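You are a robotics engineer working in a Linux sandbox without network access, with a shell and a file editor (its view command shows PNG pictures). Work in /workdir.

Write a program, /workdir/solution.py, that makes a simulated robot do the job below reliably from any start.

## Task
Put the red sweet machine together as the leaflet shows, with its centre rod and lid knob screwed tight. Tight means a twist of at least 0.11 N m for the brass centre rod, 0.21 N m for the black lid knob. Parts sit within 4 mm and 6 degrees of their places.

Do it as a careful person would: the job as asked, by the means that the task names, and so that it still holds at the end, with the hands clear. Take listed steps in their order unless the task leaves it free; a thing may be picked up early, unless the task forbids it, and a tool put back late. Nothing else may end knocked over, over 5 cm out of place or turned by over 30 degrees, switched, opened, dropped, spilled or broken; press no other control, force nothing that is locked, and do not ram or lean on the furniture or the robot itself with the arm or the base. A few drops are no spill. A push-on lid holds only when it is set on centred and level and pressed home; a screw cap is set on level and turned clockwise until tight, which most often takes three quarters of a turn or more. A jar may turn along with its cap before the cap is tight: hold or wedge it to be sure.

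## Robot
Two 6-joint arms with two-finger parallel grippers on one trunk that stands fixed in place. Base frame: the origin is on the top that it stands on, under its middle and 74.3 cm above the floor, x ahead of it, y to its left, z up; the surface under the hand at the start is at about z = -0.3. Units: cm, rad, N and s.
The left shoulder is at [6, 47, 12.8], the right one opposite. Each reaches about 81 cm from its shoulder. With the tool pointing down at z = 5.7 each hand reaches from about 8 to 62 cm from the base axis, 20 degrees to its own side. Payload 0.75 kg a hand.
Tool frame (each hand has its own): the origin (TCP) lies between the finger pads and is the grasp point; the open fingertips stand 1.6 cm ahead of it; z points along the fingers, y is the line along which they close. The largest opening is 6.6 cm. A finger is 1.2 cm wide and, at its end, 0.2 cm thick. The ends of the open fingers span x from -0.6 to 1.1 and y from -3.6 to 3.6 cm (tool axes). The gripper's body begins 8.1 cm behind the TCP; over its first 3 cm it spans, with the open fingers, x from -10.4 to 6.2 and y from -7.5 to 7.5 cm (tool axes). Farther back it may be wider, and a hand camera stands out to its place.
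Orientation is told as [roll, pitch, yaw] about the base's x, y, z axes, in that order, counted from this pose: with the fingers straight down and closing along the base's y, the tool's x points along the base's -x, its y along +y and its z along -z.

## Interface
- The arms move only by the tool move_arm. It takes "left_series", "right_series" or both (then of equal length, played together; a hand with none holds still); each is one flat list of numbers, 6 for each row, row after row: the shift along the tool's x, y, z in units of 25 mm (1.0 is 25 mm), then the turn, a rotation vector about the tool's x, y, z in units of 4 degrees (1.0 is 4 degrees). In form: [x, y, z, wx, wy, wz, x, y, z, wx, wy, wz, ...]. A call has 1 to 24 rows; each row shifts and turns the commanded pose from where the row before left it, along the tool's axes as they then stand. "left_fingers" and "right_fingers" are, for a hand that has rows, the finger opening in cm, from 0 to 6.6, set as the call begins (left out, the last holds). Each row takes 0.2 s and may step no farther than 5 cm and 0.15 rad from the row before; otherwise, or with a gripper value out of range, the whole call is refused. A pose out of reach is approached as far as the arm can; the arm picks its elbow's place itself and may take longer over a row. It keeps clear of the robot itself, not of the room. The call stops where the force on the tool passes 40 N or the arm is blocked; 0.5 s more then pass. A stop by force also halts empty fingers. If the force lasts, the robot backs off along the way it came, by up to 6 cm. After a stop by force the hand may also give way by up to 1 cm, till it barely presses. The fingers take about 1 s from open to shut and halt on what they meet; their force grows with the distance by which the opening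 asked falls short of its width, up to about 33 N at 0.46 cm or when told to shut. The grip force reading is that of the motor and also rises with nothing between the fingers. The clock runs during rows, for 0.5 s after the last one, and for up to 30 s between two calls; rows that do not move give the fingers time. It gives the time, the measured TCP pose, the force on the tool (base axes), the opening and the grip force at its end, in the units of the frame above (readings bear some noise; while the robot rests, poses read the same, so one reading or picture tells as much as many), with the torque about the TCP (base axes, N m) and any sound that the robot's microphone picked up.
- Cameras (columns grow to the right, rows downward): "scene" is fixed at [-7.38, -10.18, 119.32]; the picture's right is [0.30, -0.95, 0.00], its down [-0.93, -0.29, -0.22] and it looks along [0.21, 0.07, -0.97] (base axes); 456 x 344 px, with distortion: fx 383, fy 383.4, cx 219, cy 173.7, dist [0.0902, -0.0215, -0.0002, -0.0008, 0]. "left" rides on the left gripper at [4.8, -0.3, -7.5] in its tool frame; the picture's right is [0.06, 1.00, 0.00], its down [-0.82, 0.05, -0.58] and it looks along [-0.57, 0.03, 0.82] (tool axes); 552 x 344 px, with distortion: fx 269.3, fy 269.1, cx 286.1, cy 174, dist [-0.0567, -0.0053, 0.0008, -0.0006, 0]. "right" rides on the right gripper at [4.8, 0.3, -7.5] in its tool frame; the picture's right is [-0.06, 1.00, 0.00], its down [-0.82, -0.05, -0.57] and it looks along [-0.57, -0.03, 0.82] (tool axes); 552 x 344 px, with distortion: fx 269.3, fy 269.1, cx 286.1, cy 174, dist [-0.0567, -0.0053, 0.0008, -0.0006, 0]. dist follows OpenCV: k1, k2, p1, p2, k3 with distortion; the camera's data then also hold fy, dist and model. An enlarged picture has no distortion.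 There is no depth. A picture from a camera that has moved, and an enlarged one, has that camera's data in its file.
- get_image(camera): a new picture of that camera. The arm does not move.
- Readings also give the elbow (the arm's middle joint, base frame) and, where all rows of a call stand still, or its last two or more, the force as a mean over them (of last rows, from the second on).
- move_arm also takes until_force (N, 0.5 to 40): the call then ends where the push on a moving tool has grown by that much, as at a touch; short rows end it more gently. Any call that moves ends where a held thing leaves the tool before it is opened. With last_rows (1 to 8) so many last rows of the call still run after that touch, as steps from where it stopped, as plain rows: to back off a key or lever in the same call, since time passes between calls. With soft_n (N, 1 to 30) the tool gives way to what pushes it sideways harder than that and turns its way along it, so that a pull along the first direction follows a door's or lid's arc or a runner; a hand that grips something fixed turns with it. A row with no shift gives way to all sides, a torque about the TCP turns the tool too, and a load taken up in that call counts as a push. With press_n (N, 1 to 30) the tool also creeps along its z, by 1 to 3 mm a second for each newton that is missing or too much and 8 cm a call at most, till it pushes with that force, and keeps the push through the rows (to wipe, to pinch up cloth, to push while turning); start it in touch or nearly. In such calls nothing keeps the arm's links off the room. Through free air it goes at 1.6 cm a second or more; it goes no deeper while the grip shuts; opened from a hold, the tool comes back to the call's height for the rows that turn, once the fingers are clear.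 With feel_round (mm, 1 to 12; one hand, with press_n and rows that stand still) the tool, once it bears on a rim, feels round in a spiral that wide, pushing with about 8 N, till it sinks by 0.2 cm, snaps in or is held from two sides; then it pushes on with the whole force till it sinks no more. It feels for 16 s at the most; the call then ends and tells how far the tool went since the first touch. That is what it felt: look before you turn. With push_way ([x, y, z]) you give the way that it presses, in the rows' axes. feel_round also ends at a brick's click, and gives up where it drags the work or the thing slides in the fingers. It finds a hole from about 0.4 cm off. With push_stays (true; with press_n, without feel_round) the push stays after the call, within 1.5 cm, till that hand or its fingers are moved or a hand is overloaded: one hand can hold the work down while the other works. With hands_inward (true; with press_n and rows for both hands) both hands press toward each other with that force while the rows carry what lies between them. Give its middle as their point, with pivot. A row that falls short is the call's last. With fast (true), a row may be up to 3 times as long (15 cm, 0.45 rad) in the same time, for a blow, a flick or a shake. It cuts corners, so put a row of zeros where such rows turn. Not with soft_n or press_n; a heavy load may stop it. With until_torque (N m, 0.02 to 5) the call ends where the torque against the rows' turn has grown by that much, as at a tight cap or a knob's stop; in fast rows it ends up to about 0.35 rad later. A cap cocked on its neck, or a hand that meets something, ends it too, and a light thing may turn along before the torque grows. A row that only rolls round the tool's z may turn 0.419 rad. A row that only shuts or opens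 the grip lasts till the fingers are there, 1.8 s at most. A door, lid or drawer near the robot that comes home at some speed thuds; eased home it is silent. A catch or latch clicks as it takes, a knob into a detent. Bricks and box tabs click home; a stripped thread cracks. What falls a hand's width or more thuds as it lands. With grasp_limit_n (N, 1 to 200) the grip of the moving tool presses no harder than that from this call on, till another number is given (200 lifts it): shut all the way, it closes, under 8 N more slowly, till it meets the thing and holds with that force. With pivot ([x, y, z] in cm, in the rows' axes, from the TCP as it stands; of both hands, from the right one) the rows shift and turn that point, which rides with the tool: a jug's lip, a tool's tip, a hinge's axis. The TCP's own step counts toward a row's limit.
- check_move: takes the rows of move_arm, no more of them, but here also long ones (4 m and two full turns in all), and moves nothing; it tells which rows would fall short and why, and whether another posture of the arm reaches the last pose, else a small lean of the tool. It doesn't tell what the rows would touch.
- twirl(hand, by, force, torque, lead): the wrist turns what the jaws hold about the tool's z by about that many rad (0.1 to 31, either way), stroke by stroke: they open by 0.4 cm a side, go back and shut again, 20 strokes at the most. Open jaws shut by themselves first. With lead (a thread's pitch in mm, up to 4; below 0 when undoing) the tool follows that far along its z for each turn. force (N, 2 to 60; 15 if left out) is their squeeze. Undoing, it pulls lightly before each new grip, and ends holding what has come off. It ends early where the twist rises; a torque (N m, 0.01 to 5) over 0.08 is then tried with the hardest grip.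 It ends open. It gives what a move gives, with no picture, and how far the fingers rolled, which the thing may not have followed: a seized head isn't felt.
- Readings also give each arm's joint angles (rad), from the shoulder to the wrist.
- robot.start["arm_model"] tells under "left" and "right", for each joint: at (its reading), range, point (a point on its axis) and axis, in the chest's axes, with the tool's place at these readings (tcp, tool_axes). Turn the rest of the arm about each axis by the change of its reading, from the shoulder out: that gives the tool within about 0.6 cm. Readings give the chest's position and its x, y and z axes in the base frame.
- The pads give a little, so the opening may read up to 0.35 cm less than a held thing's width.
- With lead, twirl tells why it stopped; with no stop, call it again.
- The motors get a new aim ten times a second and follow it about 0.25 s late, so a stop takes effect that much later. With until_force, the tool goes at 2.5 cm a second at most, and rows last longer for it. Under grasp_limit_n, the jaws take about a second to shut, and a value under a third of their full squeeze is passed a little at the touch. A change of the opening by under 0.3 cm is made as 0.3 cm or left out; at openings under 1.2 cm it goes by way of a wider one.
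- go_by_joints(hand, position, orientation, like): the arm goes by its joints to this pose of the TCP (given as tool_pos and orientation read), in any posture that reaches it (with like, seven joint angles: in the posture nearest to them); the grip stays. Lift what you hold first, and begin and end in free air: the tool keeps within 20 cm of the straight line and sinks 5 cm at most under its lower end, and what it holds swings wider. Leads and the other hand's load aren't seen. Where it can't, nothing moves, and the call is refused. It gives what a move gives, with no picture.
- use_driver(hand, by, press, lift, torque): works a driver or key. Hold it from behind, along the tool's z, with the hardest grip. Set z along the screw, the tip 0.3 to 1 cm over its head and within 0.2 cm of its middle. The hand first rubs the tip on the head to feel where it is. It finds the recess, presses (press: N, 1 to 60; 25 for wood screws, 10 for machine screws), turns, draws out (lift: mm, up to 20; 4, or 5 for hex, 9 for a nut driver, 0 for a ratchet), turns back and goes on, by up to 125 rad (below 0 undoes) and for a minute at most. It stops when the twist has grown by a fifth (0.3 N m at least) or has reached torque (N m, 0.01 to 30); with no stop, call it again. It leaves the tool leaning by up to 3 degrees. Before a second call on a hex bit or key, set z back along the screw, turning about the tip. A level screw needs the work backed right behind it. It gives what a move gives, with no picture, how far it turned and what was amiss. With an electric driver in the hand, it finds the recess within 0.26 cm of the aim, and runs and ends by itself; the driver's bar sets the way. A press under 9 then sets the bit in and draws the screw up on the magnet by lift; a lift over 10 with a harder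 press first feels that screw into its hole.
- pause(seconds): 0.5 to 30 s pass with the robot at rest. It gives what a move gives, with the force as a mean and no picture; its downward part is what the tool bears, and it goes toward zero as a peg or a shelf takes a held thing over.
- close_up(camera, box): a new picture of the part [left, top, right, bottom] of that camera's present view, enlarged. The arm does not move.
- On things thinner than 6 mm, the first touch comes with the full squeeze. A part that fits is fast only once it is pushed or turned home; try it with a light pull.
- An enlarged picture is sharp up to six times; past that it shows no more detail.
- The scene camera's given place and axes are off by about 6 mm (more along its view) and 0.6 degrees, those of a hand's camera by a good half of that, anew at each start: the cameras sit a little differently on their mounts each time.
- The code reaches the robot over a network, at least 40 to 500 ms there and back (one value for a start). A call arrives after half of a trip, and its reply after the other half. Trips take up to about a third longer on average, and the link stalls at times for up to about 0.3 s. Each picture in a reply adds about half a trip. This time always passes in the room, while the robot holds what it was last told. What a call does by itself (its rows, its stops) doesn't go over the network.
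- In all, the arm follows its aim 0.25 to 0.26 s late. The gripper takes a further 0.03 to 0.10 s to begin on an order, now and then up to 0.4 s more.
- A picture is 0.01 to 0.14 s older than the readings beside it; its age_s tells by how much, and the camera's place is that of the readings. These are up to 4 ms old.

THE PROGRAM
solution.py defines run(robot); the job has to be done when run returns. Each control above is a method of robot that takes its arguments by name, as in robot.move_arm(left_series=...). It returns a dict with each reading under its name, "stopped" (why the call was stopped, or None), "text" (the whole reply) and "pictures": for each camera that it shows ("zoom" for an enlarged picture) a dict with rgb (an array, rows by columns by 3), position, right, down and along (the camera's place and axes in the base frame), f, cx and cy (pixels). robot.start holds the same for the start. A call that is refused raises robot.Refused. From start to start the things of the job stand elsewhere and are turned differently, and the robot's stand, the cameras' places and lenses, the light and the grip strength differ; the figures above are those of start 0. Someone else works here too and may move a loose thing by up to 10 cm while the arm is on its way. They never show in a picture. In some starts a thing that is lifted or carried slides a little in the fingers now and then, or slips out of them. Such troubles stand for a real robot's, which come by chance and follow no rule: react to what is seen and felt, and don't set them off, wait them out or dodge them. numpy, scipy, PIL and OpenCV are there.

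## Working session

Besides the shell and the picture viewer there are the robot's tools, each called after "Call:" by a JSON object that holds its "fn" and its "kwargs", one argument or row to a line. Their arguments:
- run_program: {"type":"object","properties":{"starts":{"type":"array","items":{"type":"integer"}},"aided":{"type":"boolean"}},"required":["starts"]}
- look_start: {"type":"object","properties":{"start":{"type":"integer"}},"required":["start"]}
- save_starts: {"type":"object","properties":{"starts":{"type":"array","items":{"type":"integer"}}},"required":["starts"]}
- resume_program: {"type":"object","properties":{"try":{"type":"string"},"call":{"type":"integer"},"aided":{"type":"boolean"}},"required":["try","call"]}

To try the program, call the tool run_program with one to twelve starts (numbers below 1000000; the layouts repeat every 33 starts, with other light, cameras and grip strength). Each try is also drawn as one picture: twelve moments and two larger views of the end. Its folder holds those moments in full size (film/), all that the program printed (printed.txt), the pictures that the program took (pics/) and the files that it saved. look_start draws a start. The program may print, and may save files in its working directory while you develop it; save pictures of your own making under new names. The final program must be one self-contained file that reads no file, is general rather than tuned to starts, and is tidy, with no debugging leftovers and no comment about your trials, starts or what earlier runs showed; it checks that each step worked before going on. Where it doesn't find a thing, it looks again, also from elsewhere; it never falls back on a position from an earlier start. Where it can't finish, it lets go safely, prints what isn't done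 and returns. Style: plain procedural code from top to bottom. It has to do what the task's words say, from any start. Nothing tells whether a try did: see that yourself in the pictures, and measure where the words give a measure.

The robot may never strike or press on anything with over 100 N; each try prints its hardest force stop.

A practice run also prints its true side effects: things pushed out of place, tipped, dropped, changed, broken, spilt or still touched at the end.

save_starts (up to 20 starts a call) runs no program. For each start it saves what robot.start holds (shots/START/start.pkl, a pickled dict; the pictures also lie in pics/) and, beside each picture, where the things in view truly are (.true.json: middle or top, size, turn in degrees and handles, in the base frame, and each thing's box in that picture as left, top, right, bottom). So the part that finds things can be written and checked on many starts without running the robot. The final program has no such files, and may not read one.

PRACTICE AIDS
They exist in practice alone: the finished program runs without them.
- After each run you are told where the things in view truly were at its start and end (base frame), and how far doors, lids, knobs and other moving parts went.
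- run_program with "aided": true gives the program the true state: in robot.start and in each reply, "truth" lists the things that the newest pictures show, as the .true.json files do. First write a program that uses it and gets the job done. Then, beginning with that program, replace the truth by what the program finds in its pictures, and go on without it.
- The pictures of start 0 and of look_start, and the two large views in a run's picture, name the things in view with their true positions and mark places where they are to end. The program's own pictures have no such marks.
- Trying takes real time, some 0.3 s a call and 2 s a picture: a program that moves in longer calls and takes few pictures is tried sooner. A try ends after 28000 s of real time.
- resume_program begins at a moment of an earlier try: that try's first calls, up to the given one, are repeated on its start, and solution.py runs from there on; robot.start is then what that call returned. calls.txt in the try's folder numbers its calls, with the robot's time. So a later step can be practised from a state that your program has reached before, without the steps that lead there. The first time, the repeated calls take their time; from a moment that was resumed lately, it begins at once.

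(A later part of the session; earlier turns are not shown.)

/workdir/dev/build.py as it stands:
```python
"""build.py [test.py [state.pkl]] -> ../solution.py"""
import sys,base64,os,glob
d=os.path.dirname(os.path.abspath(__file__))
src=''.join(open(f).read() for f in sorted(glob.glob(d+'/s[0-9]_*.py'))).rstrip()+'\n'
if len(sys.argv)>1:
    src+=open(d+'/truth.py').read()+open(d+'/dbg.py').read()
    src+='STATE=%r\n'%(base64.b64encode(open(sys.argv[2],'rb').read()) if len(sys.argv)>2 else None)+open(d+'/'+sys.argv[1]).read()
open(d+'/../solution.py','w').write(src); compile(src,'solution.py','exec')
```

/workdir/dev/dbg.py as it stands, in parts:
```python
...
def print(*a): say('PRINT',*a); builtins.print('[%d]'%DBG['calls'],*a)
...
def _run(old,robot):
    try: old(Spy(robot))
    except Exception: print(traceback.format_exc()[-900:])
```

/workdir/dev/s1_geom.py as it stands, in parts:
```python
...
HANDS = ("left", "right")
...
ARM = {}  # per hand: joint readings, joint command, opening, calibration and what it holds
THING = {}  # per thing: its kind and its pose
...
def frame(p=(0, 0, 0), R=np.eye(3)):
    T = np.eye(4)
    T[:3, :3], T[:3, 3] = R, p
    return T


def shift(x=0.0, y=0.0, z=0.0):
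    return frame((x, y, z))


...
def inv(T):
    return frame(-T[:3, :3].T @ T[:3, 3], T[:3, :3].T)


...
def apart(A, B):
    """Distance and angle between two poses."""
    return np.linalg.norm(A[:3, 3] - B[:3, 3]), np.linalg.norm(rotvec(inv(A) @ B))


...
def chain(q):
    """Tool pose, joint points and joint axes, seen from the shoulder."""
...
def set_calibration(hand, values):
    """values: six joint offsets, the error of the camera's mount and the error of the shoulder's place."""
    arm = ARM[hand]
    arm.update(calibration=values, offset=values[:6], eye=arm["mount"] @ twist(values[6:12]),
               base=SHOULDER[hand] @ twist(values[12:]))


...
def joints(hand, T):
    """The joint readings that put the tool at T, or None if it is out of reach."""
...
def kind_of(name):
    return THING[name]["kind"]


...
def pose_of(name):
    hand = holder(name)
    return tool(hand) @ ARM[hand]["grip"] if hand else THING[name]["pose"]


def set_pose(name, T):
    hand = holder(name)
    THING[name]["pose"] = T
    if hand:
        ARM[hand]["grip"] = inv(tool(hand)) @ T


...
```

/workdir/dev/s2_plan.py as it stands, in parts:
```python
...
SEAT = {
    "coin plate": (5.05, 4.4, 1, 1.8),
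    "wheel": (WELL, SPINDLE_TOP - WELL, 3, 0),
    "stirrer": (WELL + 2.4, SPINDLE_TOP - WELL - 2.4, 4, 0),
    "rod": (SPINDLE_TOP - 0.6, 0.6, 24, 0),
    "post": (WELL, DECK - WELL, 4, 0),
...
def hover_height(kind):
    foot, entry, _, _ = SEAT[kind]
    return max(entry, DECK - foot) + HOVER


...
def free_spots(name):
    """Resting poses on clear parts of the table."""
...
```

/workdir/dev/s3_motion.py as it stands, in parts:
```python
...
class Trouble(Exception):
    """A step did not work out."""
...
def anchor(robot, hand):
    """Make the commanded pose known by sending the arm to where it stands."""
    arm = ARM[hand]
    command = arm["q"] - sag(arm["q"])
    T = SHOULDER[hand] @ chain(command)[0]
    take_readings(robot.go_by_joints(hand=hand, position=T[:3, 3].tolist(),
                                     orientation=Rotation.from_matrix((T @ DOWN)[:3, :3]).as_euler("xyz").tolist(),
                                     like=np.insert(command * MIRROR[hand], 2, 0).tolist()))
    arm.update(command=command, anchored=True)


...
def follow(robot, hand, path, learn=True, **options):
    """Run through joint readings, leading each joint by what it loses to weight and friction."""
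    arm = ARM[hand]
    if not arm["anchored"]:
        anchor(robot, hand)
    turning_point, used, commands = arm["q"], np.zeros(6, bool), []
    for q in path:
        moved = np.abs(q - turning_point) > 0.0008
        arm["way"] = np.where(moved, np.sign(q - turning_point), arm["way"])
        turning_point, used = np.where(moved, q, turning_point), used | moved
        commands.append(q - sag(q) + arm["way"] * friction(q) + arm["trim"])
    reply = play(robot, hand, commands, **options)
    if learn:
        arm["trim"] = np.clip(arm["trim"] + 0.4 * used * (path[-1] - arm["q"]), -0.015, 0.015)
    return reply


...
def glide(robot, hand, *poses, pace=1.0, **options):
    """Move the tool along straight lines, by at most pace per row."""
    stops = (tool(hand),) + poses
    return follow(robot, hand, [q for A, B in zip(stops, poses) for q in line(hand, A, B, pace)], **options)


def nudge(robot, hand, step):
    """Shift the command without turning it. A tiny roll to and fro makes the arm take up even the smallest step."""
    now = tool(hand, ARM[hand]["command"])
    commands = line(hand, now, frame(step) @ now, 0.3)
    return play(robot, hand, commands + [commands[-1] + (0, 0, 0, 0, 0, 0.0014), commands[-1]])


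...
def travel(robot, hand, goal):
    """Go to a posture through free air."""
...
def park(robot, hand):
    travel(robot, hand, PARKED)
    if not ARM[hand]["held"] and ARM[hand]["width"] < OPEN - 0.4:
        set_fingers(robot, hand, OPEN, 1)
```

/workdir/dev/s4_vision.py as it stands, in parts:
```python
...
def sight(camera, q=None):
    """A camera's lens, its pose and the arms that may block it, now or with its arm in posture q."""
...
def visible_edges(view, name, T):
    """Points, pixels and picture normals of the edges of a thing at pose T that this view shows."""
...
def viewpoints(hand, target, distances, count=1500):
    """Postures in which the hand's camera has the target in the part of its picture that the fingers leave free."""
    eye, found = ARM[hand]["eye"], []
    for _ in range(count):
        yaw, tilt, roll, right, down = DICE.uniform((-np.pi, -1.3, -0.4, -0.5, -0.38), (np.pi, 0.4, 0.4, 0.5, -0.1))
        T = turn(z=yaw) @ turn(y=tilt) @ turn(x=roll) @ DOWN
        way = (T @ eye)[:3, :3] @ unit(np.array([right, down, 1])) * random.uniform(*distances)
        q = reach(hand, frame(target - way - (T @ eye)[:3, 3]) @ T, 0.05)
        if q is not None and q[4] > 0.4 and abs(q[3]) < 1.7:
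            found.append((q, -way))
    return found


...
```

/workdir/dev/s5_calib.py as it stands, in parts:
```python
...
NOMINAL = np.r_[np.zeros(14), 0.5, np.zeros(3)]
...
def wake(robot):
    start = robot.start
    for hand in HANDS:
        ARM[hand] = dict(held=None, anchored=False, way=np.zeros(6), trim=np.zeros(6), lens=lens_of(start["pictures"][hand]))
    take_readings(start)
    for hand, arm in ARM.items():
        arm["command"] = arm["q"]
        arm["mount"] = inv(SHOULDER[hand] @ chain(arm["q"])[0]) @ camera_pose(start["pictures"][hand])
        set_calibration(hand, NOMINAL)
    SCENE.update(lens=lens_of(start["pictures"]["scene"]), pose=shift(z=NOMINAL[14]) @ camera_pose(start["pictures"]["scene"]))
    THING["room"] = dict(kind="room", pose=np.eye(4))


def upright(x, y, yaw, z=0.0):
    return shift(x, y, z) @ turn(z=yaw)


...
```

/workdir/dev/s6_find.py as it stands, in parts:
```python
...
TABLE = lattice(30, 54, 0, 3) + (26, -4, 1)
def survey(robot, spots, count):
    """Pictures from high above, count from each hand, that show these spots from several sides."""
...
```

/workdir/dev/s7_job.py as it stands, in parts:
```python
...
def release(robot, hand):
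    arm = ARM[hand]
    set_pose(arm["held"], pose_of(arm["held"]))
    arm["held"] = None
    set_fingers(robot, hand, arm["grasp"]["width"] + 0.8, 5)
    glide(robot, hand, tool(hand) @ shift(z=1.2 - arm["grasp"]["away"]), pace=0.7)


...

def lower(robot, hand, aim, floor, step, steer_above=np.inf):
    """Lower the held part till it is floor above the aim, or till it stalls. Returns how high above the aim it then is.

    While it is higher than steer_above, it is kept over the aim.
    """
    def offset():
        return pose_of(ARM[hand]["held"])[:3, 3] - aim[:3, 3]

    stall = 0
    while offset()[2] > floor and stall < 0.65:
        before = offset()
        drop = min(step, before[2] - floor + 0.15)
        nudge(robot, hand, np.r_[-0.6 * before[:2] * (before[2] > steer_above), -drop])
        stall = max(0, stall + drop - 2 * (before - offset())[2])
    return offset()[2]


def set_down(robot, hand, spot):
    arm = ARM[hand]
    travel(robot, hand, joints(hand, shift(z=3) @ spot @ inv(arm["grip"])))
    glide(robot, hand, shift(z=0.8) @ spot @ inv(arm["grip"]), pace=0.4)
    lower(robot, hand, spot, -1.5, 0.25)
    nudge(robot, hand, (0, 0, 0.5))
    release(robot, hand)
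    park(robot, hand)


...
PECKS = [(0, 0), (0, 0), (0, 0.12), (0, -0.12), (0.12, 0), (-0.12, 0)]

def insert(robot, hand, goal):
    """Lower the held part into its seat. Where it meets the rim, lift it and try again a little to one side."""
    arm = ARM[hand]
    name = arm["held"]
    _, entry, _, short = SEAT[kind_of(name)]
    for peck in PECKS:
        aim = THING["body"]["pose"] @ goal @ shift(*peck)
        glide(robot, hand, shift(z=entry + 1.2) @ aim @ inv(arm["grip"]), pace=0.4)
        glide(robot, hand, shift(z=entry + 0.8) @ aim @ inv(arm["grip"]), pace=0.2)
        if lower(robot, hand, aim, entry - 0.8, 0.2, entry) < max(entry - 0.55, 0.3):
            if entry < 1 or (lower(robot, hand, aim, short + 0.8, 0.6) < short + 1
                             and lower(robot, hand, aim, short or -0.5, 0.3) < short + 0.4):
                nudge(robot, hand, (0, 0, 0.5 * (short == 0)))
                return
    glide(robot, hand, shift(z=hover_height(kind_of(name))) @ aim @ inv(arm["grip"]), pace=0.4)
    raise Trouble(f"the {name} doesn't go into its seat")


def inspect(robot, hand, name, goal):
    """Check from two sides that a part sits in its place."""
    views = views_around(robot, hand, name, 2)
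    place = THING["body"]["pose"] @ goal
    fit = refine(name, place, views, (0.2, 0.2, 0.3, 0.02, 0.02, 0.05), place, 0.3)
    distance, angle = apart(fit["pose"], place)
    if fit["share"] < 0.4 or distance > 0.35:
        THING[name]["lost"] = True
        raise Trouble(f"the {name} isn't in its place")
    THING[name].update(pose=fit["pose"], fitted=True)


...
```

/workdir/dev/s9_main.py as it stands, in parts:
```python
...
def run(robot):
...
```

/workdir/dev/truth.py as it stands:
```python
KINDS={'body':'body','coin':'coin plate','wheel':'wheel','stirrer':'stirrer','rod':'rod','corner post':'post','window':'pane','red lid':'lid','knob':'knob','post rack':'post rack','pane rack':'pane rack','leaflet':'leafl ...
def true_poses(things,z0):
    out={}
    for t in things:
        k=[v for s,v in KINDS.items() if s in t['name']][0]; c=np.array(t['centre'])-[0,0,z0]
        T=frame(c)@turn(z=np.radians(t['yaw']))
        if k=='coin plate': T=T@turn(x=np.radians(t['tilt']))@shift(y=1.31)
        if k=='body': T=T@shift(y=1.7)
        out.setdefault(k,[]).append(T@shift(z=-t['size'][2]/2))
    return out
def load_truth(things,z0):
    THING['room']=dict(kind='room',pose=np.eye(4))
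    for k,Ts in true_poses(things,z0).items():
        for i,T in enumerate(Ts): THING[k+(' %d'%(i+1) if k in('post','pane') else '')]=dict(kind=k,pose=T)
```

```bash
cd /workdir/dev && sed -i 's/\* random.uniform(\*distances)/* DICE.uniform(*distances)/' s4_vision.py && grep -n "random\." s[0-9]_*.py; python3 -m pyflakes --version 2>&1 | head -1
cat > mock.py <<'E'
"""mock.py starts... : control flow + planning on a perfect kinematic robot, no vision"""
import json,time,sys,glob,pickle,traceback
for f in sorted(glob.glob('s[0-9]_*.py'))+['truth.py']: exec(compile(open(f).read(),f,'exec'))
M={}
def take_readings(r,old=take_readings): return old(r) if 'time' in r else r
def anchor(robot,hand): ARM[hand]['anchored']=True
def sag(q): return np.zeros(6)
def friction(q): return np.zeros(6)
def play(robot,hand,commands,**o):
    a=ARM[hand]; M['calls']+=(len(commands)+23)//24; M['rows']+=len(commands)
    for c in commands:
        d,an=apart(chain(a['command'])[0],chain(c)[0]); a['command']=c
        if d>4.6 or an>.145: print('  BIG ROW',round(d,1),round(an,3),traceback.extract_stack()[-3].name)
    if 'until_torque' in o: M['turn']+=len(commands)*.1
    a['q']=commands[-1]
    if hand+'_fingers' in o: a['width']=o[hand+'_fingers'] or M['w']
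    if 'until_torque' in o and M['turn']>24.5: a['q']=a['command']=commands[1]; return dict(stopped='torque')
    return dict(stopped=None)
def photograph(robot,camera,points=None,margin=1): M['pics']+=1; return sight(camera)
def match(name,poses,shifts,views,pitch): return 1,pose_of(name)
def refine(name,T,views,spread,about=None,span=.4):
    n=sum(len(visible_edges(v,name,T)[0]) for v in views)
    if n<20 and traceback.extract_stack()[-2].name!='fit_machine': print('  FEW',name,n,traceback.extract_stack()[-2].name)
    return dict(pose=T,share=1,count=n,information=np.eye(6))
def pick(robot,hand,name,grasp,old=pick): M.update(w=grasp['width'],turn=0); return old(robot,hand,name,grasp)
def lower(robot,hand,aim,floor,*a,old=lower,**k): return old(robot,hand,aim,max(floor,.15)-.5*(floor<0),*a,**k)
def find_lost_things(robot): pass
def get_bearings(robot):
    for h in HANDS: c=NOMINAL.copy(); c[14]=-z0; set_calibration(h,c)
    load_truth(th,z0); THING.setdefault('leaflet',dict(kind='leaflet',pose=upright(66,0,-np.pi/2)))
    for k in SEAT:
        for i in range(4 if k in('post','pane') else 1):
            n=k+(' %d'%(i+1))*(k in('post','pane'))
            if n not in THING: THING[n]=dict(kind=k,pose=None); THING[n]['pose']=frame(free_spots(n)[0][:3,3])
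    for h in HANDS: park(robot,h)
    survey(robot,TABLE,5)
for s in map(int,sys.argv[1:]):
    th=max((json.load(open('../shots/%d/pics/000_%s.true.json'%(s,c)))['things'] for c in ('scene','left','right')),key=len)
    z0=th[0]['foot_top_z'][0]; THING.clear(); t0=time.time(); M.update(calls=0,rows=0,pics=0)
    class R: start=pickle.load(open('../shots/%d/start.pkl'%s,'rb'))
    print('start',s); run(R); print('  ',M['calls'],'calls',M['rows'],'rows',M['pics'],'pics %.0fs'%(time.time()-t0),flush=True)
E
timeout 500 python3 mock.py 7 23
```

```text
s1_geom.py:17:DICE = np.random.default_rng(0)  # draws viewpoints and detours
python3.13: No module named pyflakes
start 7
The sweet machine is assembled.
   692 calls 5677 rows 187 pics 72s
start 23
The sweet machine is assembled.
   683 calls 5512 rows 188 pics 64s
```

Call:
{"fn": "run_program", "kwargs": {
  "starts": [7,23],
  "aided": true
}}

```text
start 7: the program ran to its end; ended at 7 s after 12 calls; force stops 0; side effects: none; picture: runs/028_start7/film.png
truly, at the start (base frame, cm): red sweet machine body middle [23.4, -8.4, 6.6], turned -87.0 degrees; grooved corner post middle [36.9, -29.7, 6.7], turned -92.0 degrees; grooved corner post middle [43.6, -29.9, 6.7], turned -92.0 degrees; grooved corner post middle [36.8, -36.7, 6.7], turned -92.0 degrees; grooved corner post middle [43.5, -36.9, 6.7], turned -92.0 degrees; yellow-edged window pane middle [17.3, 22.7, 5.8], turned -104.0 degrees; yellow-edged window pane middle [22.1, 21.5, 5.8], turned -104.0 degrees; yellow-edged window pane middle [27.4, 20.3, 5.8], turned -104.0 degrees; yellow-edged window pane middle [32.3, 19.1, 5.8], turned -104.0 degrees; coin plate middle [36.9, -7.0, 1.2], turned -84.0 degrees; white dispensing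 wheel middle [30.8, 7.1, 0.9], turned -90.0 degrees; blue stirrer middle [44.1, 6.8, 0.4], turned -161.0 degrees; square red lid middle [24.5, -49.9, 1.1], turned 76.0 degrees; brass centre rod middle [32.2, -23.2, 5.7], turned -60.0 degrees; black lid knob middle [3.6, -16.7, 0.6], turned -143.0 degrees; holed post rack middle [36.3, -33.2, 0.7], turned -92.0 degrees
truly, at the end (base frame, cm): red sweet machine body middle [23.4, -8.4, 6.6], turned -87.0 degrees; grooved corner post middle [36.9, -29.7, 6.7], turned -92.0 degrees; grooved corner post middle [43.6, -29.9, 6.7], turned -92.0 degrees; grooved corner post middle [36.8, -36.7, 6.7], turned -92.0 degrees; grooved corner post middle [43.5, -36.9, 6.7], turned -92.0 degrees; yellow-edged window pane middle [17.3, 22.7, 5.8], turned -104.0 degrees; yellow-edged window pane middle [22.1, 21.5, 5.8], turned -104.0 degrees; yellow-edged window pane middle [27.4, 20.3, 5.8], turned -104.0 degrees; yellow-edged window pane middle [32.3, 19.1, 5.8], turned -104.0 degrees; coin plate middle [36.9, -7.0, 1.2], turned -84.0 degrees; white dispensing wheel middle [30.8, 7.1, 0.9], turned -90.0 degrees; blue stirrer middle [44.1, 6.8, 0.4], turned -161.0 degrees; square red lid middle [24.5, -49.9, 1.1], turned 76.0 degrees; brass centre rod middle [32.2, -23.2, 5.7], turned -60.0 degrees; black lid knob middle [3.6, -16.7, 0.6], turned -143.0 degrees; holed post rack middle [36.3, -33.2, 0.7], turned -92.0 degrees
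[12] Traceback (most recent call last):
  File "solution.py", line 1648, in _run
    try: old(Spy(robot))
         ~~~^^^^^^^^^^^^
  File "solution.py", line 1512, in run
    get_bearings(robot)
    ~~~~~~~~~~~~^^^^^^^
  File "solution.py", line 1664, in get_bearings
    for h in HANDS: calibrate(robot,h); park(robot,h)
                    ~~~~~~~~~^^^^^^^^^
  File "solution.py", line 1138, in calibrate
    postures = np.array([q for q, way in viewpoints(hand, points.mean(0), (20, 42), 2500) if unit(way)[2] > 0.55])
                                         ~~~~~~~~~~^^^^^^^^^^^^^^^^^^^^^^^^^^^^^^^^^^^^^^
  File "solution.py", line 1005, in viewpoints
    way = (T @ eye)[:3, :3] @ unit(np.array([right, down, 1])) * random.uniform(*distances)
                                                                 ^^^^^^
NameError: name 'random' is not defined. Did you forget to import 'random'?

start 23: the program ran to its end; ended at 17 s after 12 calls; force stops 0; side effects: none; picture: runs/028_start23/film.png
truly, at the start (base frame, cm): red sweet machine body middle [26.1, 2.4, 6.1], turned -96.0 degrees; grooved corner post middle [28.9, -19.9, 6.3], turned -79.0 degrees; grooved corner post middle [35.5, -18.7, 6.3], turned -79.0 degrees; grooved corner post middle [30.2, -26.8, 6.3], turned -79.0 degrees; grooved corner post middle [36.8, -25.6, 6.3], turned -79.0 degrees; yellow-edged window pane middle [26.6, 32.6, 5.3], turned -86.0 degrees; yellow-edged window pane middle [31.6, 32.9, 5.3], turned -86.0 degrees; yellow-edged window pane middle [37.0, 33.3, 5.3], turned -86.0 degrees; yellow-edged window pane middle [42.0, 33.6, 5.3], turned -86.0 degrees; coin plate middle [47.6, -19.1, 0.7], turned 117.0 degrees; white dispensing wheel middle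 [24.7, 17.2, 0.5], turned -98.0 degrees; blue stirrer middle [41.1, 20.1, 0.0], turned -100.0 degrees; square red lid middle [40.8, -43.7, 0.7], turned 91.0 degrees; brass centre rod middle [39.7, -5.8, 5.3], turned -55.0 degrees; black lid knob middle [21.0, -11.3, 0.2], turned 36.0 degrees; holed post rack middle [29.0, -23.5, 0.3], turned -79.0 degrees
truly, at the end (base frame, cm): red sweet machine body middle [26.1, 2.4, 6.1], turned -96.0 degrees; grooved corner post middle [28.9, -19.9, 6.3], turned -79.0 degrees; grooved corner post middle [35.5, -18.7, 6.3], turned -79.0 degrees; grooved corner post middle [30.2, -26.8, 6.3], turned -79.0 degrees; grooved corner post middle [36.8, -25.6, 6.3], turned -79.0 degrees; yellow-edged window pane middle [26.6, 32.6, 5.3], turned -86.0 degrees; yellow-edged window pane middle [31.6, 32.9, 5.3], turned -86.0 degrees; yellow-edged window pane middle [37.0, 33.3, 5.3], turned -86.0 degrees; yellow-edged window pane middle [42.0, 33.6, 5.3], turned -86.0 degrees; coin plate middle [47.6, -19.1, 0.7], turned 117.0 degrees; white dispensing wheel middle [24.7, 17.2, 0.5], turned -98.0 degrees; blue stirrer middle [41.1, 20.1, 0.0], turned -100.0 degrees; square red lid middle [40.8, -43.7, 0.7], turned 91.0 degrees; brass centre rod middle [39.7, -5.8, 5.3], turned -55.0 degrees; black lid knob middle [21.0, -11.3, 0.2], turned 36.0 degrees; slotted pane rack middle [34.3, 33.1, 0.6], turned -86.0 degrees
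[12] Traceback (most recent call last):
  File "solution.py", line 1648, in _run
    try: old(Spy(robot))
         ~~~^^^^^^^^^^^^
  File "solution.py", line 1512, in run
    get_bearings(robot)
    ~~~~~~~~~~~~^^^^^^^
  File "solution.py", line 1664, in get_bearings
    for h in HANDS: calibrate(robot,h); park(robot,h)
                    ~~~~~~~~~^^^^^^^^^
  File "solution.py", line 1138, in calibrate
    postures = np.array([q for q, way in viewpoints(hand, points.mean(0), (20, 42), 2500) if unit(way)[2] > 0.55])
                                         ~~~~~~~~~~^^^^^^^^^^^^^^^^^^^^^^^^^^^^^^^^^^^^^^
  File "solution.py", line 1005, in viewpoints
    way = (T @ eye)[:3, :3] @ unit(np.array([right, down, 1])) * random.uniform(*distances)
                                                                 ^^^^^^
NameError: name 'random' is not defined. Did you forget to import 'random'?
```

```bash
cd /workdir/dev && python3 build.py aided.py
```

```text
(no output)
```

Call:
{"fn": "run_program", "kwargs": {
  "starts": [7,23],
  "aided": true
}}

```text
start 7: the program ran to its end; ended at 244 s after 126 calls; force stops 0; side effects: none; picture: runs/029_start7/film.png
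truly, at the start (base frame, cm): red sweet machine body middle [23.4, -8.4, 6.6], turned -87.0 degrees; grooved corner post middle [36.9, -29.7, 6.7], turned -92.0 degrees; grooved corner post middle [43.6, -29.9, 6.7], turned -92.0 degrees; grooved corner post middle [36.8, -36.7, 6.7], turned -92.0 degrees; grooved corner post middle [43.5, -36.9, 6.7], turned -92.0 degrees; yellow-edged window pane middle [17.3, 22.7, 5.8], turned -104.0 degrees; yellow-edged window pane middle [22.1, 21.5, 5.8], turned -104.0 degrees; yellow-edged window pane middle [27.4, 20.3, 5.8], turned -104.0 degrees; yellow-edged window pane middle [32.3, 19.1, 5.8], turned -104.0 degrees; coin plate middle [36.9, -7.0, 1.2], turned -84.0 degrees; white dispensing wheel middle [30.8, 7.1, 0.9], turned -90.0 degrees; blue stirrer middle [44.1, 6.8, 0.4], turned -161.0 degrees; square red lid middle [24.5, -49.9, 1.1], turned 76.0 degrees; brass centre rod middle [32.2, -23.2, 5.7], turned -60.0 degrees; black lid knob middle [3.6, -16.7, 0.6], turned -143.0 degrees; holed post rack middle [36.3, -33.2, 0.7], turned -92.0 degrees
truly, at the end (base frame, cm): red sweet machine body middle [23.4, -8.4, 6.6], turned -87.0 degrees; grooved corner post middle [36.9, -29.7, 6.7], turned -92.0 degrees; grooved corner post middle [43.6, -29.9, 6.7], turned -92.0 degrees; grooved corner post middle [36.8, -36.7, 6.7], turned -92.0 degrees; grooved corner post middle [43.5, -36.9, 6.7], turned -92.0 degrees; yellow-edged window pane middle [17.3, 22.7, 5.8], turned -104.0 degrees; yellow-edged window pane middle [22.1, 21.5, 5.8], turned -104.0 degrees; yellow-edged window pane middle [27.4, 20.3, 5.8], turned -104.0 degrees; yellow-edged window pane middle [32.3, 19.1, 5.8], turned -104.0 degrees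; coin plate middle [16.7, -8.7, 7.5], turned -87.0 degrees; white dispensing wheel middle [30.8, 7.1, 0.9], turned -90.0 degrees; blue stirrer middle [44.1, 6.8, 0.4], turned -161.0 degrees; square red lid middle [24.5, -49.9, 1.1], turned 76.0 degrees; brass centre rod middle [32.2, -23.2, 5.7], turned -60.0 degrees; black lid knob middle [3.6, -16.7, 0.6], turned -143.0 degrees; slotted pane rack middle [24.8, 20.9, 1.0], turned -104.0 degrees
[126] ^^^
  File "solution.py", line 1588, in <lambda>
    old=globals()[fn.__name__[1:]]; globals()[fn.__name__[1:]]=lambda *a,**k: fn(old,*a,**k)
                                                                              ~~^^^^^^^^^^^^
  File "solution.py", line 1645, in _persist
    def _persist(old,robot,*a): DBG.update(ready=True,screwing=None); old(robot,*a); checkpoint(a[1])
                                                                                     ~~~~~~~~~~^^^^^^
  File "solution.py", line 1564, in checkpoint
    pickle.dump((ARM,THING,SCENE,SIGHTINGS,STANDS,DBG['calls']),open('state_%d.pkl'%DBG['calls'],'wb')); say('CHECKPOINT',label,'t=%d real=%d'%(DBG['last']['time'],time.time()-DBG['t0']))
                                                                                                                                                ~~~~~~~~~~~^^^^^^^^
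KeyError: 'time'

start 23: the program ran to its end; ended at 596 s after 250 calls; force stops 0; side effects: none; picture: runs/029_start23/film.png
truly, at the start (base frame, cm): red sweet machine body middle [26.1, 2.4, 6.1], turned -96.0 degrees; grooved corner post middle [28.9, -19.9, 6.3], turned -79.0 degrees; grooved corner post middle [35.5, -18.7, 6.3], turned -79.0 degrees; grooved corner post middle [30.2, -26.8, 6.3], turned -79.0 degrees; grooved corner post middle [36.8, -25.6, 6.3], turned -79.0 degrees; yellow-edged window pane middle [26.6, 32.6, 5.3], turned -86.0 degrees; yellow-edged window pane middle [31.6, 32.9, 5.3], turned -86.0 degrees; yellow-edged window pane middle [37.0, 33.3, 5.3], turned -86.0 degrees; yellow-edged window pane middle [42.0, 33.6, 5.3], turned -86.0 degrees; coin plate middle [47.6, -19.1, 0.7], turned 117.0 degrees; white dispensing wheel middle [24.7, 17.2, 0.5], turned -98.0 degrees; blue stirrer middle [41.1, 20.1, 0.0], turned -100.0 degrees; square red lid middle [40.8, -43.7, 0.7], turned 91.0 degrees; brass centre rod middle [39.7, -5.8, 5.3], turned -55.0 degrees; black lid knob middle [21.0, -11.3, 0.2], turned 36.0 degrees; holed post rack middle [29.0, -23.5, 0.3], turned -79.0 degrees
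truly, at the end (base frame, cm): red sweet machine body middle [26.1, 2.4, 6.1], turned -96.0 degrees; grooved corner post middle [28.9, -19.9, 6.3], turned -79.0 degrees; grooved corner post middle [35.5, -18.7, 6.3], turned -79.0 degrees; grooved corner post middle [30.2, -26.8, 6.3], turned -79.0 degrees; grooved corner post middle [36.8, -25.6, 6.3], turned -79.0 degrees; yellow-edged window pane middle [26.6, 32.6, 5.3], turned -86.0 degrees; yellow-edged window pane middle [31.6, 32.9, 5.3], turned -86.0 degrees; yellow-edged window pane middle [37.0, 33.3, 5.3], turned -86.0 degrees; yellow-edged window pane middle [42.0, 33.6, 5.3], turned -86.0 degrees; coin plate middle [19.5, 3.0, 7.0], turned -95.0 degrees; white dispensing wheel middle [24.7, 17.2, 0.5], turned -98.0 degrees; blue stirrer middle [41.1, 20.1, 0.0], turned -100.0 degrees; square red lid middle [40.8, -43.7, 0.7], turned 91.0 degrees; brass centre rod middle [39.7, -5.8, 5.3], turned -55.0 degrees; black lid knob middle [21.0, -11.3, 0.2], turned 36.0 degrees; holed post rack middle [29.0, -23.5, 0.3], turned -79.0 degrees
[139] Trying again: the coin plate doesn't go into its seat
[155] Trying again: the coin plate has slid in the fingers
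[183] Trying again: the coin plate isn't where it was
[250] ^^^
  File "solution.py", line 1588, in <lambda>
    old=globals()[fn.__name__[1:]]; globals()[fn.__name__[1:]]=lambda *a,**k: fn(old,*a,**k)
                                                                              ~~^^^^^^^^^^^^
  File "solution.py", line 1645, in _persist
    def _persist(old,robot,*a): DBG.update(ready=True,screwing=None); old(robot,*a); checkpoint(a[1])
                                                                                     ~~~~~~~~~~^^^^^^
  File "solution.py", line 1564, in checkpoint
    pickle.dump((ARM,THING,SCENE,SIGHTINGS,STANDS,DBG['calls']),open('state_%d.pkl'%DBG['calls'],'wb')); say('CHECKPOINT',label,'t=%d real=%d'%(DBG['last']['time'],time.time()-DBG['t0']))
                                                                                                                                                ~~~~~~~~~~~^^^^^^^^
KeyError: 'time'
```

```bash
cd /workdir; sed -i "s/DBG\['last'\]\['time'\]/DBG['last'].get('time',0)/" dev/dbg.py; cut -c1-330 runs/029_start7/log.txt; cut -c1-300 runs/029_start23/log.txt
```

```text
[54] calib [0.65 0.55 0.37 0.67 0.45 0.68 0.82 0.92 1.47 0.89 0.64 0.81 1.27 0.67 0.43 0.77]
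[77] CHECKPOINT surveyed t=161 real=111
[77] PICK coin plate right tilt 45 [0.  0.  4.7]
[79] look coin plate co:0.89/91 co:0.88/90 (-0.20 0.05 -0.04|0.2 -0.1 -0.2) TRUE [-0.69 11.85  1.45] yaw 3 tilt 40  err [-0.2   0.05 -0.  ]
[82] look coin plate co:0.88/164 co:0.95/80 (0.05 -0.00 0.14|-0.4 0.2 -0.1) TRUE [-0.69 11.85  1.45] yaw 3 tilt 40  err [-0.15 -0.04  0.1 ]
[89]   settled (-0.08 -0.06 0.04|-0.3 -0.2 -0.2)
[90]   width 5.89
[101] hold coin plate bo:0.88/191 bo:0.93/242 bo:1.00/15 co:0.81/91 co:0.83/93 (0.02 -0.10 -0.40|1.1 0.2 -0.8) TRUE [-0.05 -8.41 14.15] yaw -1 tilt 2  err [0.07 0.02 0.16]
[112]   low (-7 -2 5.05|2)(-5 -2 4.89|1)(-2 5 4.61|0)(0 1 4.41|2)(1 0 4.24|1)(3 -3 4.12|2)(4 -4 3.97|2)(3 -2 3.76|2)(-2 -2 3.52|1)
[114]   low (0 -4 2.96|2)(1 -4 2.48|2)
[117]   low (-4 -2 2.11|2)(-4 -5 1.86|2)(0 -2 1.61|2)
[126] inspect coin plate bo:0.87/214 bo:0.89/196 co:0.72/79 (-0.02 -0.01 -1.48|1.2 -0.4 -0.4) TRUE [-0.05 -8.41  7.75] yaw 0 tilt 1  err [ 0.07 -0.04  0.08]
[126]   off goal (0.02 0.00 0.06|1.2 0.2 -0.3)
[126] PRINT ^^^
  File "solution.py", line 1588, in <lambda>
    old=globals()[fn.__name__[1:]]; globals()[fn.__name__[1:]]=lambda *a,**k: fn(old,*a,**k)
                                                                              ~~^^^^^^^^^^^^
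  File "solution.py", line 1645, in _persist
    def _persist(old,robot,*a): DBG.update(ready=True,screwing=None); old(robot,*a); checkpoint(a[1])
                                                                                     ~~~~~~~~~~^^^^^^
  File "solution.py", line 1564, in checkpoint
    pickle.dump((ARM,THING,SCENE,SIGHTINGS,STANDS,DBG['calls']),open('state_%d.pkl'%DBG['calls'],'wb')); say('CHECKPOINT',label,'t=%d real=%d'%(DBG['last']['time'],time.time()-DBG['t0']))
                                                                                                                                                ~~~~~~~~~~~^^^^^^^^
KeyError: 'time'

[53] calib [0.77 0.66 0.77 0.65 0.42 0.59 0.49 0.51 0.86 0.56 0.52 1.11 0.35 0.53 0.98 0.36]
[77] CHECKPOINT surveyed t=207 real=132
[77] PICK coin plate right tilt 45 [0.  0.  4.7]
[79] look coin plate co:0.92/94 co:0.94/96 (0.31 -0.11 0.03|0.4 -0.5 0.7) TRUE [19.13 21.93  1.45] yaw -147 tilt 40  err [-0.31 -0.08 -0.05]
[82] look coin plate co:0.77/144 co:0.98/82 (-0.30 0.31 -0.03|-1.0 -0.1 -1.0) TRUE [19.13 21.93  1.45] yaw -147 tilt 40  err [ 0.09 -0.13  0.12]
[86]   settled (-0.01 0.03 0.07|-0.3 0.2 -0.1)
[87]   width 5.89
[100] hold coin plate bo:0.88/195 bo:0.94/249 bo:1.00/27 co:0.79/112 co:0.79/112 (-0.05 0.02 -0.04|1.2 0.5 -0.7) TRUE [ 0.07 -8.13 14.85] yaw 0 tilt 1  err [-0.07 -0.05  0.07]
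[106]   low (1 17 5.57|3)(0 15 5.58|7)(-1 10 5.57|9)(0 7 5.56|10)
[112]   low (-14 5 5.54|1)(-15 7 5.54|11)(-17 0 5.53|15)(-17 -17 5.50|12)
[118]   low (-10 -20 5.50|7)(-9 -18 5.50|8)(-8 -17 5.51|10)(-7 -17 5.50|7)
[126]   low (-5 1 5.48|9)(-5 -2 5.47|14)(-3 -33 5.40|17)(-2 -55 5.31|15)(-3 -54 5.30|17)(-3 -54 5.30|13)
[132]   low (0 14 5.38|0)(-2 10 5.38|9)(0 -8 5.34|9)(0 -10 5.34|10)
[138]   low (-1 0 5.35|3)(-8 1 5.33|9)(-6 -3 5.32|0)(-6 -6 5.31|7)
[139] PRINT Trying again: the coin plate doesn't go into its seat
[155] hold coin plate bo:0.90/181 bo:0.93/247 bo:1.00/21 co:0.52/72 co:0.92/121 (-0.01 0.55 -0.16|17.8 -0.2 0.1) TRUE [-0.07 -7.74 14.75] yaw 0 tilt 19  err [-0.1  -0.06  0.13]
[155] PRINT Trying again: the coin plate has slid in the fingers
[174]   low (-2 38 0.47|3)(-7 25 0.35|2)(-6 8 0.17|2)(-7 0 0.06|5)(-7 0 0.05|17)(-6 -2 0.02|24)(-3 -15 -0.14|24)(-2 -33 -0.38|23)(-4 -47 -0.65|23)(-2 -62 -0.83|22)(-3 -70 -1.01|24)(-2 -86 -1.23|23)(2 -111 -1.47|16)
[178] PICK coin plate right tilt 8 [0.  0.  4.7]
[180] look coin plate co:0.73/74 co:0.72/73 (1.08 0.13 -0.08|2.3 5.8 3.9) TRUE [ 27.57 -16.2    1.45] yaw 148 tilt 40  err [-0.59 -0.41 -1.83]
[183] look coin plate co:0.52/92 co:0.29/22 (0.00 -0.00 -0.00|0.0 0.0 0.0) TRUE [ 27.57 -16.2    1.45] yaw 148 tilt 40  err [-0.59 -0.41 -1.83]
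[183] PRINT Trying again: the coin plate isn't where it was
[200] LOST coin plate [  8.23 -22.72  -0.  ] [{'name': 'coin plate', 'centre': [8.8, -23.5, 0.7], 'size': [5.9, 3.2, 5.5], 'yaw': 52.0, 'tilt': 40, 'foot_top_z': [-2.4, 3.9]}]
[200] PICK coin plate right tilt 8 [0.  0.  4.7]
[202] look coin plate co:0.79/81 co:0.79/81 (0.06 0.15 -0.19|-0.1 -0.5 0.3) TRUE [ 27.57 -16.2    1.45] yaw 148 tilt 40  err [-0.17 -0.17 -0.05]
[205] look coin plate co:0.60/107 co:1.00/76 (-0.15 0.09 0.06|0.5 0.7 -0.3) TRUE [ 27.57 -16.2    1.45] yaw 148 tilt 40  err [-0.06 -0.28  0.06]
[209]   settled (0.04 0.05 0.05|-0.1 0.2 0.0)
[210]   width 5.89
[223] hold coin plate bo:0.91/246 bo:0.99/156 bo:0.89/171 co:0.90/194 co:0.90/194 (-0.09 -0.02 0.05|-0.6 -0.4 -0.5) TRUE [-0.04 -8.94 14.35] yaw 1 tilt 1  err [-0.09 -0.05  0.07]
[235]   low (10 -18 4.57|-1)(5 -6 4.57|-5)(5 -2 4.57|-1)(-2 1 4.37|2)(-6 4 4.36|0)(-14 5 4.29|1)(-7 5 4.05|0)(-6 5 3.96|3)(-7 6 3.78|3)(-7 7 3.41|1)
[237]   low (3 5 2.65|1)(5 4 2.45|-2)
[241]   low (-6 3 2.42|2)(-7 2 2.18|-1)(0 2 1.88|1)(2 2 1.62|-1)
[250] inspect coin plate bo:0.92/228 bo:0.86/189 co:0.87/90 (-0.00 -0.07 -1.62|1.9 -0.2 0.4) TRUE [ 0.09 -8.33  7.75] yaw 1 tilt 1  err [-0.08 -0.09  0.07]
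[250]   off goal (-0.01 0.05 0.05|1.4 0.3 0.5)
[250] PRINT ^^^
  File "solution.py", line 1588, in <lambda>
    old=globals()[fn.__name__[1:]]; globals()[fn.__name__[1:]]=lambda *a,**k: fn(old,*a,**k)
                                                                              ~~^^^^^^^^^^^^
  File "solution.py", line 1645, in _persist
    def _persist(old,robot,*a): DBG.update(ready=True,screwing=None); old(robot,*a); checkpoint(a[1])
                                                                                     ~~~~~~~~~~^^^^^^
  File "solution.py", line 1564, in checkpoint
    pickle.dump((ARM,THING,SCENE,SIGHTINGS,STANDS,DBG['calls']),open('state_%d.pkl'%DBG['calls'],'wb')); say('CHECKPOINT',label,'t=%d real=%d'%(DBG['last']['time'],time.time()-DBG['t0']))
                                                                                                                                                ~~~~~~~~~~~^^^^^^^^
KeyError: 'time'
```

```bash
cd /workdir/dev && python3 - <<'E'
s=open('s7_job.py').read()
a=s.index('def lower('); b=s.index('def set_down')
s=s[:a]+'''def lower(robot, hand, aim, floor, step, steer_above=np.inf):
    """Lower the held part till it is floor above the aim, or till it bears on something. Returns its height above the aim.

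    While it is higher than steer_above, it is kept over the aim.
    """
    def offset():
        return pose_of(ARM[hand]["held"])[:3, 3] - aim[:3, 3]

    stall, free_forces = 0, []
    while offset()[2] > floor and stall < 1.3:
        before = offset()
        drop = min(step, before[2] - floor + 0.15)
        force = nudge(robot, hand, np.r_[-0.6 * before[:2] * (before[2] > steer_above), -drop])[hand + "_wrist_force"][2]
        sinks = before[2] - offset()[2] > 0.4 * drop
        stall = 0 if sinks else stall + drop
        if force - np.median(free_forces or [4]) > (14 if stall < 0.3 else 6):
            break
        free_forces += [force] * int(sinks)
    return offset()[2]


'''+s[b:]
s=s.replace('''    lower(robot, hand, spot, -1.5, 0.25)
    nudge(robot, hand, (0, 0, 0.5))
    release(robot, hand)
''','''    lower(robot, hand, spot, -0.5, 0.2, 0.2)
    nudge(robot, hand, (0, 0, 0.4))
    release(robot, hand)
    set_pose(name, spot)
''').replace('''    arm = ARM[hand]
    travel(robot, hand, joints(hand, shift(z=3) @ spot''','''    arm = ARM[hand]
    name = arm["held"]
    travel(robot, hand, joints(hand, shift(z=3) @ spot''').replace('shift(z=0.8) @ spot','shift(z=1.2) @ spot')
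a=s.index('def insert('); b=s.index('def inspect')
s=s[:a]+'''def insert(robot, hand, goal):
    """Lower the held part into its seat. Where it meets the rim, lift it and try again a little to one side."""
    arm = ARM[hand]
    kind = kind_of(arm["held"])
    _, entry, _, short = SEAT[kind]
    for peck in PECKS:
        aim = pose_of("body") @ goal @ shift(*peck)
        clear = aim @ shift(y=-0.3 * (kind == "coin plate"))  # the plate has to pass the edge of the deck
        hover = shift(z=hover_height(kind)) @ clear @ inv(arm["grip"])
        glide(robot, hand, hover, shift(z=-0.3) @ hover, pace=0.3)
        if (lower(robot, hand, clear, entry + 0.85, 0.3, entry) < entry + 0.9
                and lower(robot, hand, aim, entry - 0.8, 0.2, entry) < max(entry - 0.55, 0.3)
                and (entry < 1 or (lower(robot, hand, aim, short + 0.8, 0.6) < short + 1
                                   and lower(robot, hand, aim, short or -0.5, 0.25) < short + 0.4))):
            nudge(robot, hand, (0, 0, 0.4 * (short == 0)))
            return
    glide(robot, hand, hover, pace=0.4)
    raise Trouble(f"the {arm['held']} doesn't go into its seat")


'''+s[b:]
open('s7_job.py','w').write(s)
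s=open('s3_motion.py').read()
s=s.replace('arm["way"] * friction(q) + arm["trim"])','arm["way"] * friction(q) * arm["drag"] + arm["trim"])')
s=s.replace('''        arm["trim"] = np.clip(arm["trim"] + 0.4 * used * (path[-1] - arm["q"]), -0.015, 0.015)
''','''        lag = 0.2 * used * np.clip(path[-1] - arm["q"], -0.01, 0.01)
        arm["trim"] = np.clip(arm["trim"] + lag, -0.015, 0.015)
        arm["drag"] = np.clip(arm["drag"] + lag * arm["way"] / friction(arm["q"]), 0.2, 2)
''')
open('s3_motion.py','w').write(s)
s=open('s5_calib.py').read()
s=s.replace('''trim=np.zeros(6), lens=''','''trim=np.zeros(6), drag=np.ones(6),
                         lens=''')
open('s5_calib.py','w').write(s)
s=open('dbg.py').read()
s=s.replace("print(traceback.format_exc()[-900:])","builtins.print('\\n'.join(l for l in traceback.format_exc().splitlines() if '^^' not in l and 'lambda' not in l)[-500:])")
open('dbg.py','w').write(s)
E
python3 build.py aided.py
```

```text
(no output)
```

Call:
{"fn": "run_program", "kwargs": {
  "starts": [7,23,12],
  "aided": true
}}

```text
start 7: the program ran to its end; ended at 2292 s after 1264 calls; force stops 0; side effects: none; picture: runs/030_start7/film.png
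truly, at the start (base frame, cm): red sweet machine body middle [23.4, -8.4, 6.6], turned -87.0 degrees; grooved corner post middle [36.9, -29.7, 6.7], turned -92.0 degrees; grooved corner post middle [43.6, -29.9, 6.7], turned -92.0 degrees; grooved corner post middle [36.8, -36.7, 6.7], turned -92.0 degrees; grooved corner post middle [43.5, -36.9, 6.7], turned -92.0 degrees; yellow-edged window pane middle [17.3, 22.7, 5.8], turned -104.0 degrees; yellow-edged window pane middle [22.1, 21.5, 5.8], turned -104.0 degrees; yellow-edged window pane middle [27.4, 20.3, 5.8], turned -104.0 degrees; yellow-edged window pane middle [32.3, 19.1, 5.8], turned -104.0 degrees; coin plate middle [36.9, -7.0, 1.2], turned -84.0 degrees; white dispensing wheel middle [30.8, 7.1, 0.9], turned -90.0 degrees; blue stirrer middle [44.1, 6.8, 0.4], turned -161.0 degrees; square red lid middle [24.5, -49.9, 1.1], turned 76.0 degrees; brass centre rod middle [32.2, -23.2, 5.7], turned -60.0 degrees; black lid knob middle [3.6, -16.7, 0.6], turned -143.0 degrees; holed post rack middle [36.3, -33.2, 0.7], turned -92.0 degrees
truly, at the end (base frame, cm): red sweet machine body middle [23.1, -8.1, 6.6], turned -90.0 degrees; grooved corner post middle [30.0, -2.9, 14.8], turned -90.0 degrees; grooved corner post middle [30.1, -13.2, 14.8], turned -89.0 degrees; grooved corner post middle [19.6, -2.9, 14.8], turned -90.0 degrees; grooved corner post middle [19.7, -13.3, 14.8], turned -90.0 degrees; yellow-edged window pane middle [24.8, -2.9, 15.7], turned 180.0 degrees; yellow-edged window pane middle [30.1, -8.1, 15.7], turned 90.0 degrees; yellow-edged window pane middle [19.6, -8.1, 15.7], turned -89.0 degrees; yellow-edged window pane middle [24.8, -13.3, 15.7], turned -180.0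 degrees; coin plate middle [16.4, -8.2, 7.5], turned -90.0 degrees; white dispensing wheel middle [24.9, -8.0, 9.6], turned -90.0 degrees; square red lid middle [24.8, -8.1, 21.8], turned -89.0 degrees; brass centre rod middle [24.8, -8.1, 18.3], turned -102.0 degrees; black lid knob middle [24.8, -8.1, 24.1], turned 82.0 degrees; holed post rack middle [36.2, -33.2, 0.7], turned -92.0 degrees
[173] Trying again: the coin plate doesn't go into its seat
[929] Trying again: the pane 3 doesn't go into its seat
[1260] The sweet machine is assembled.

start 23: the program ran to its end; ended at 3053 s after 1220 calls; force stops 0; side effects: none; picture: runs/030_start23/film.png
truly, at the start (base frame, cm): red sweet machine body middle [26.1, 2.4, 6.1], turned -96.0 degrees; grooved corner post middle [28.9, -19.9, 6.3], turned -79.0 degrees; grooved corner post middle [35.5, -18.7, 6.3], turned -79.0 degrees; grooved corner post middle [30.2, -26.8, 6.3], turned -79.0 degrees; grooved corner post middle [36.8, -25.6, 6.3], turned -79.0 degrees; yellow-edged window pane middle [26.6, 32.6, 5.3], turned -86.0 degrees; yellow-edged window pane middle [31.6, 32.9, 5.3], turned -86.0 degrees; yellow-edged window pane middle [37.0, 33.3, 5.3], turned -86.0 degrees; yellow-edged window pane middle [42.0, 33.6, 5.3], turned -86.0 degrees; coin plate middle [47.6, -19.1, 0.7], turned 117.0 degrees; white dispensing wheel middle [24.7, 17.2, 0.5], turned -98.0 degrees; blue stirrer middle [41.1, 20.1, 0.0], turned -100.0 degrees; square red lid middle [40.8, -43.7, 0.7], turned 91.0 degrees; brass centre rod middle [39.7, -5.8, 5.3], turned -55.0 degrees; black lid knob middle [21.0, -11.3, 0.2], turned 36.0 degrees; holed post rack middle [29.0, -23.5, 0.3], turned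 -79.0 degrees
truly, at the end (base frame, cm): red sweet machine body middle [27.1, 3.4, 6.1], turned -95.0 degrees; grooved corner post middle [33.6, -2.4, 14.4], turned 85.0 degrees; grooved corner post middle [34.4, 8.0, 14.4], turned 85.0 degrees; grooved corner post middle [24.1, 8.9, 14.4], turned 85.0 degrees; grooved corner post middle [23.2, -1.5, 14.4], turned -95.0 degrees; yellow-edged window pane middle [28.4, -2.0, 15.2], turned 176.0 degrees; yellow-edged window pane middle [34.0, 2.9, 15.2], turned -94.0 degrees; yellow-edged window pane middle [23.6, 3.6, 15.2], turned -94.0 degrees; yellow-edged window pane middle [26.2, 9.7, 14.5], turned -130.0 degrees; coin plate middle [20.4, 3.9, 7.0], turned -95.0 degrees; white dispensing wheel middle [28.8, 3.2, 9.2], turned -98.0 degrees; blue stirrer middle [28.8, 3.2, 11.1], turned -3.0 degrees; square red lid middle [40.8, -43.7, 0.7], turned 91.0 degrees; brass centre rod middle [28.8, 3.2, 17.8], turned -95.0 degrees; black lid knob middle [21.0, -11.3, 0.2], turned 36.0 degrees; slotted pane rack middle [33.3, 33.3, 0.6], turned -85.0 degrees
[418] Trying again: the rod doesn't get tight
[528] Trying again: the rod doesn't get tight
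[608] Trying again: no clear way for the left arm
[763] Trying again: the post 4 isn't where it was
[1126] Trying again: the pane 4 isn't where it was
[1202] Trying again: the pane 4 isn't in its place
obot))
  File "solution.py", line 1527, in run
    persist(robot, advance, kind, place)
  File "solution.py", line 1656, in _persist
    def _persist(old,robot,*a): DBG.update(ready=True,screwing=None); old(robot,*a); checkpoint(a[1])
  File "solution.py", line 1495, in persist
    find_lost_things(robot)
  File "solution.py", line 1687, in find_lost_things
    if THING[n]['pose'] is None or pose_of(n)[2,3]>2 or any(t['tilt']>50 for t in ts): raise Exception('cannot stub')
Exception: cannot stub

start 12: the program ran to its end; ended at 1167 s after 516 calls; force stops 9, the hardest at 50 N; side effects: none; picture: runs/030_start12/film.png
truly, at the start (base frame, cm): red sweet machine body middle [25.7, 13.4, 6.2], turned -97.0 degrees; grooved corner post middle [34.9, -11.4, 6.4], turned -98.0 degrees; grooved corner post middle [41.6, -12.4, 6.4], turned -98.0 degrees; grooved corner post middle [33.9, -18.3, 6.4], turned -98.0 degrees; grooved corner post middle [40.5, -19.3, 6.4], turned -98.0 degrees; yellow-edged window pane middle [26.1, 33.1, 5.4], turned -104.0 degrees; yellow-edged window pane middle [30.9, 31.8, 5.4], turned -104.0 degrees; yellow-edged window pane middle [36.1, 30.5, 5.4], turned -104.0 degrees; yellow-edged window pane middle [41.0, 29.2, 5.4], turned -104.0 degrees; coin plate middle [6.5, 10.4, 0.8], turned 149.0 degrees; white dispensing wheel middle [43.2, 13.8, 0.6], turned -8.0 degrees; blue stirrer middle [3.1, 26.4, 0.1], turned 110.0 degrees; square red lid middle [7.0, -27.7, 0.8], turned 174.0 degrees; brass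 centre rod middle [31.1, -3.2, 5.4], turned -60.0 degrees; black lid knob middle [35.3, -30.2, 0.3], turned -110.0 degrees; holed post rack middle [33.9, -14.8, 0.4], turned -98.0 degrees
truly, at the end (base frame, cm): red sweet machine body middle [29.2, 17.1, 6.2], turned -93.0 degrees; grooved corner post middle [34.9, -11.4, 6.4], turned -98.0 degrees; grooved corner post middle [41.6, -12.4, 6.4], turned -98.0 degrees; grooved corner post middle [33.9, -18.3, 6.4], turned -98.0 degrees; grooved corner post middle [40.5, -19.3, 6.4], turned -98.0 degrees; yellow-edged window pane middle [26.2, 34.0, 5.4], turned -97.0 degrees; yellow-edged window pane middle [31.1, 33.5, 5.4], turned -96.0 degrees; yellow-edged window pane middle [36.7, 33.0, 5.4], turned -96.0 degrees; yellow-edged window pane middle [41.7, 32.5, 5.4], turned -96.0 degrees; coin plate middle [22.5, 17.5, 7.1], turned -93.0 degrees; white dispensing wheel middle [31.0, 17.0, 9.3], turned -91.0 degrees; blue stirrer middle [30.9, 17.0, 11.2], turned -2.0 degrees; square red lid middle [7.0, -27.7, 0.8], turned 174.0 degrees; brass centre rod middle [30.9, 17.0, 17.9], turned -86.0 degrees; black lid knob middle [35.3, -30.2, 0.3], turned -110.0 degrees; slotted pane rack middle [33.9, 33.2, 0.7], turned -96.0 degrees
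[399] Trying again: the rod doesn't get tight
[442] Trying again: the left arm stopped: stopped in row 1 (left hand): the force on the tool passed its limit at 40 N (the readings are from after the stop); the commanded pose is now the measured one
[450] Trying again: the left arm stopped: stopped in row 10 (left hand): the force on the tool passed its limit at 50 N (the readings are from after the stop); the commanded pose is now the measured one
[458] Trying again: the left arm stopped: stopped in row 10 (left hand): the force on the tool passed its limit at 43 N (the readings are from after the stop); the commanded pose is now the measured one
[466] Trying again: the left arm stopped: stopped in row 10 (left hand): the force on the tool passed its limit at 48 N (the readings are from after the stop); the commanded pose is now the measured one
[474] Trying again: the left arm stopped: stopped in row 10 (left hand): the force on the tool passed its limit at 45 N (the readings are from after the stop); the commanded pose is now the measured one
[482] Trying again: the left arm stopped: stopped in row 10 (left hand): the force on the tool passed its limit at 41 N (the readings are from after the stop); the commanded pose is now the measured one
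[490] Trying again: the left arm stopped: stopped in row 10 (left hand): the force on the tool passed its limit at 41 N (the readings are from after the stop); the commanded pose is now the measured one
[498] Trying again: the left arm stopped: stopped in row 10 (left hand): the force on the tool passed its limit at 46 N (the readings are from after the stop); the commanded pose is now the measured one
[511] Trying again: the left arm stopped: stopped in row 4 (left hand): the force on the tool passed its limit at 50 N (the readings are from after the stop); the commanded pose is now the measured one
[511] Stopped because the left arm stopped: stopped in row 4 (left hand): the force on the tool passed its limit at 50 N (the readings are from after the stop); the commanded pose is now the measured one. Not done: rod, post, pane, lid, knob.
```

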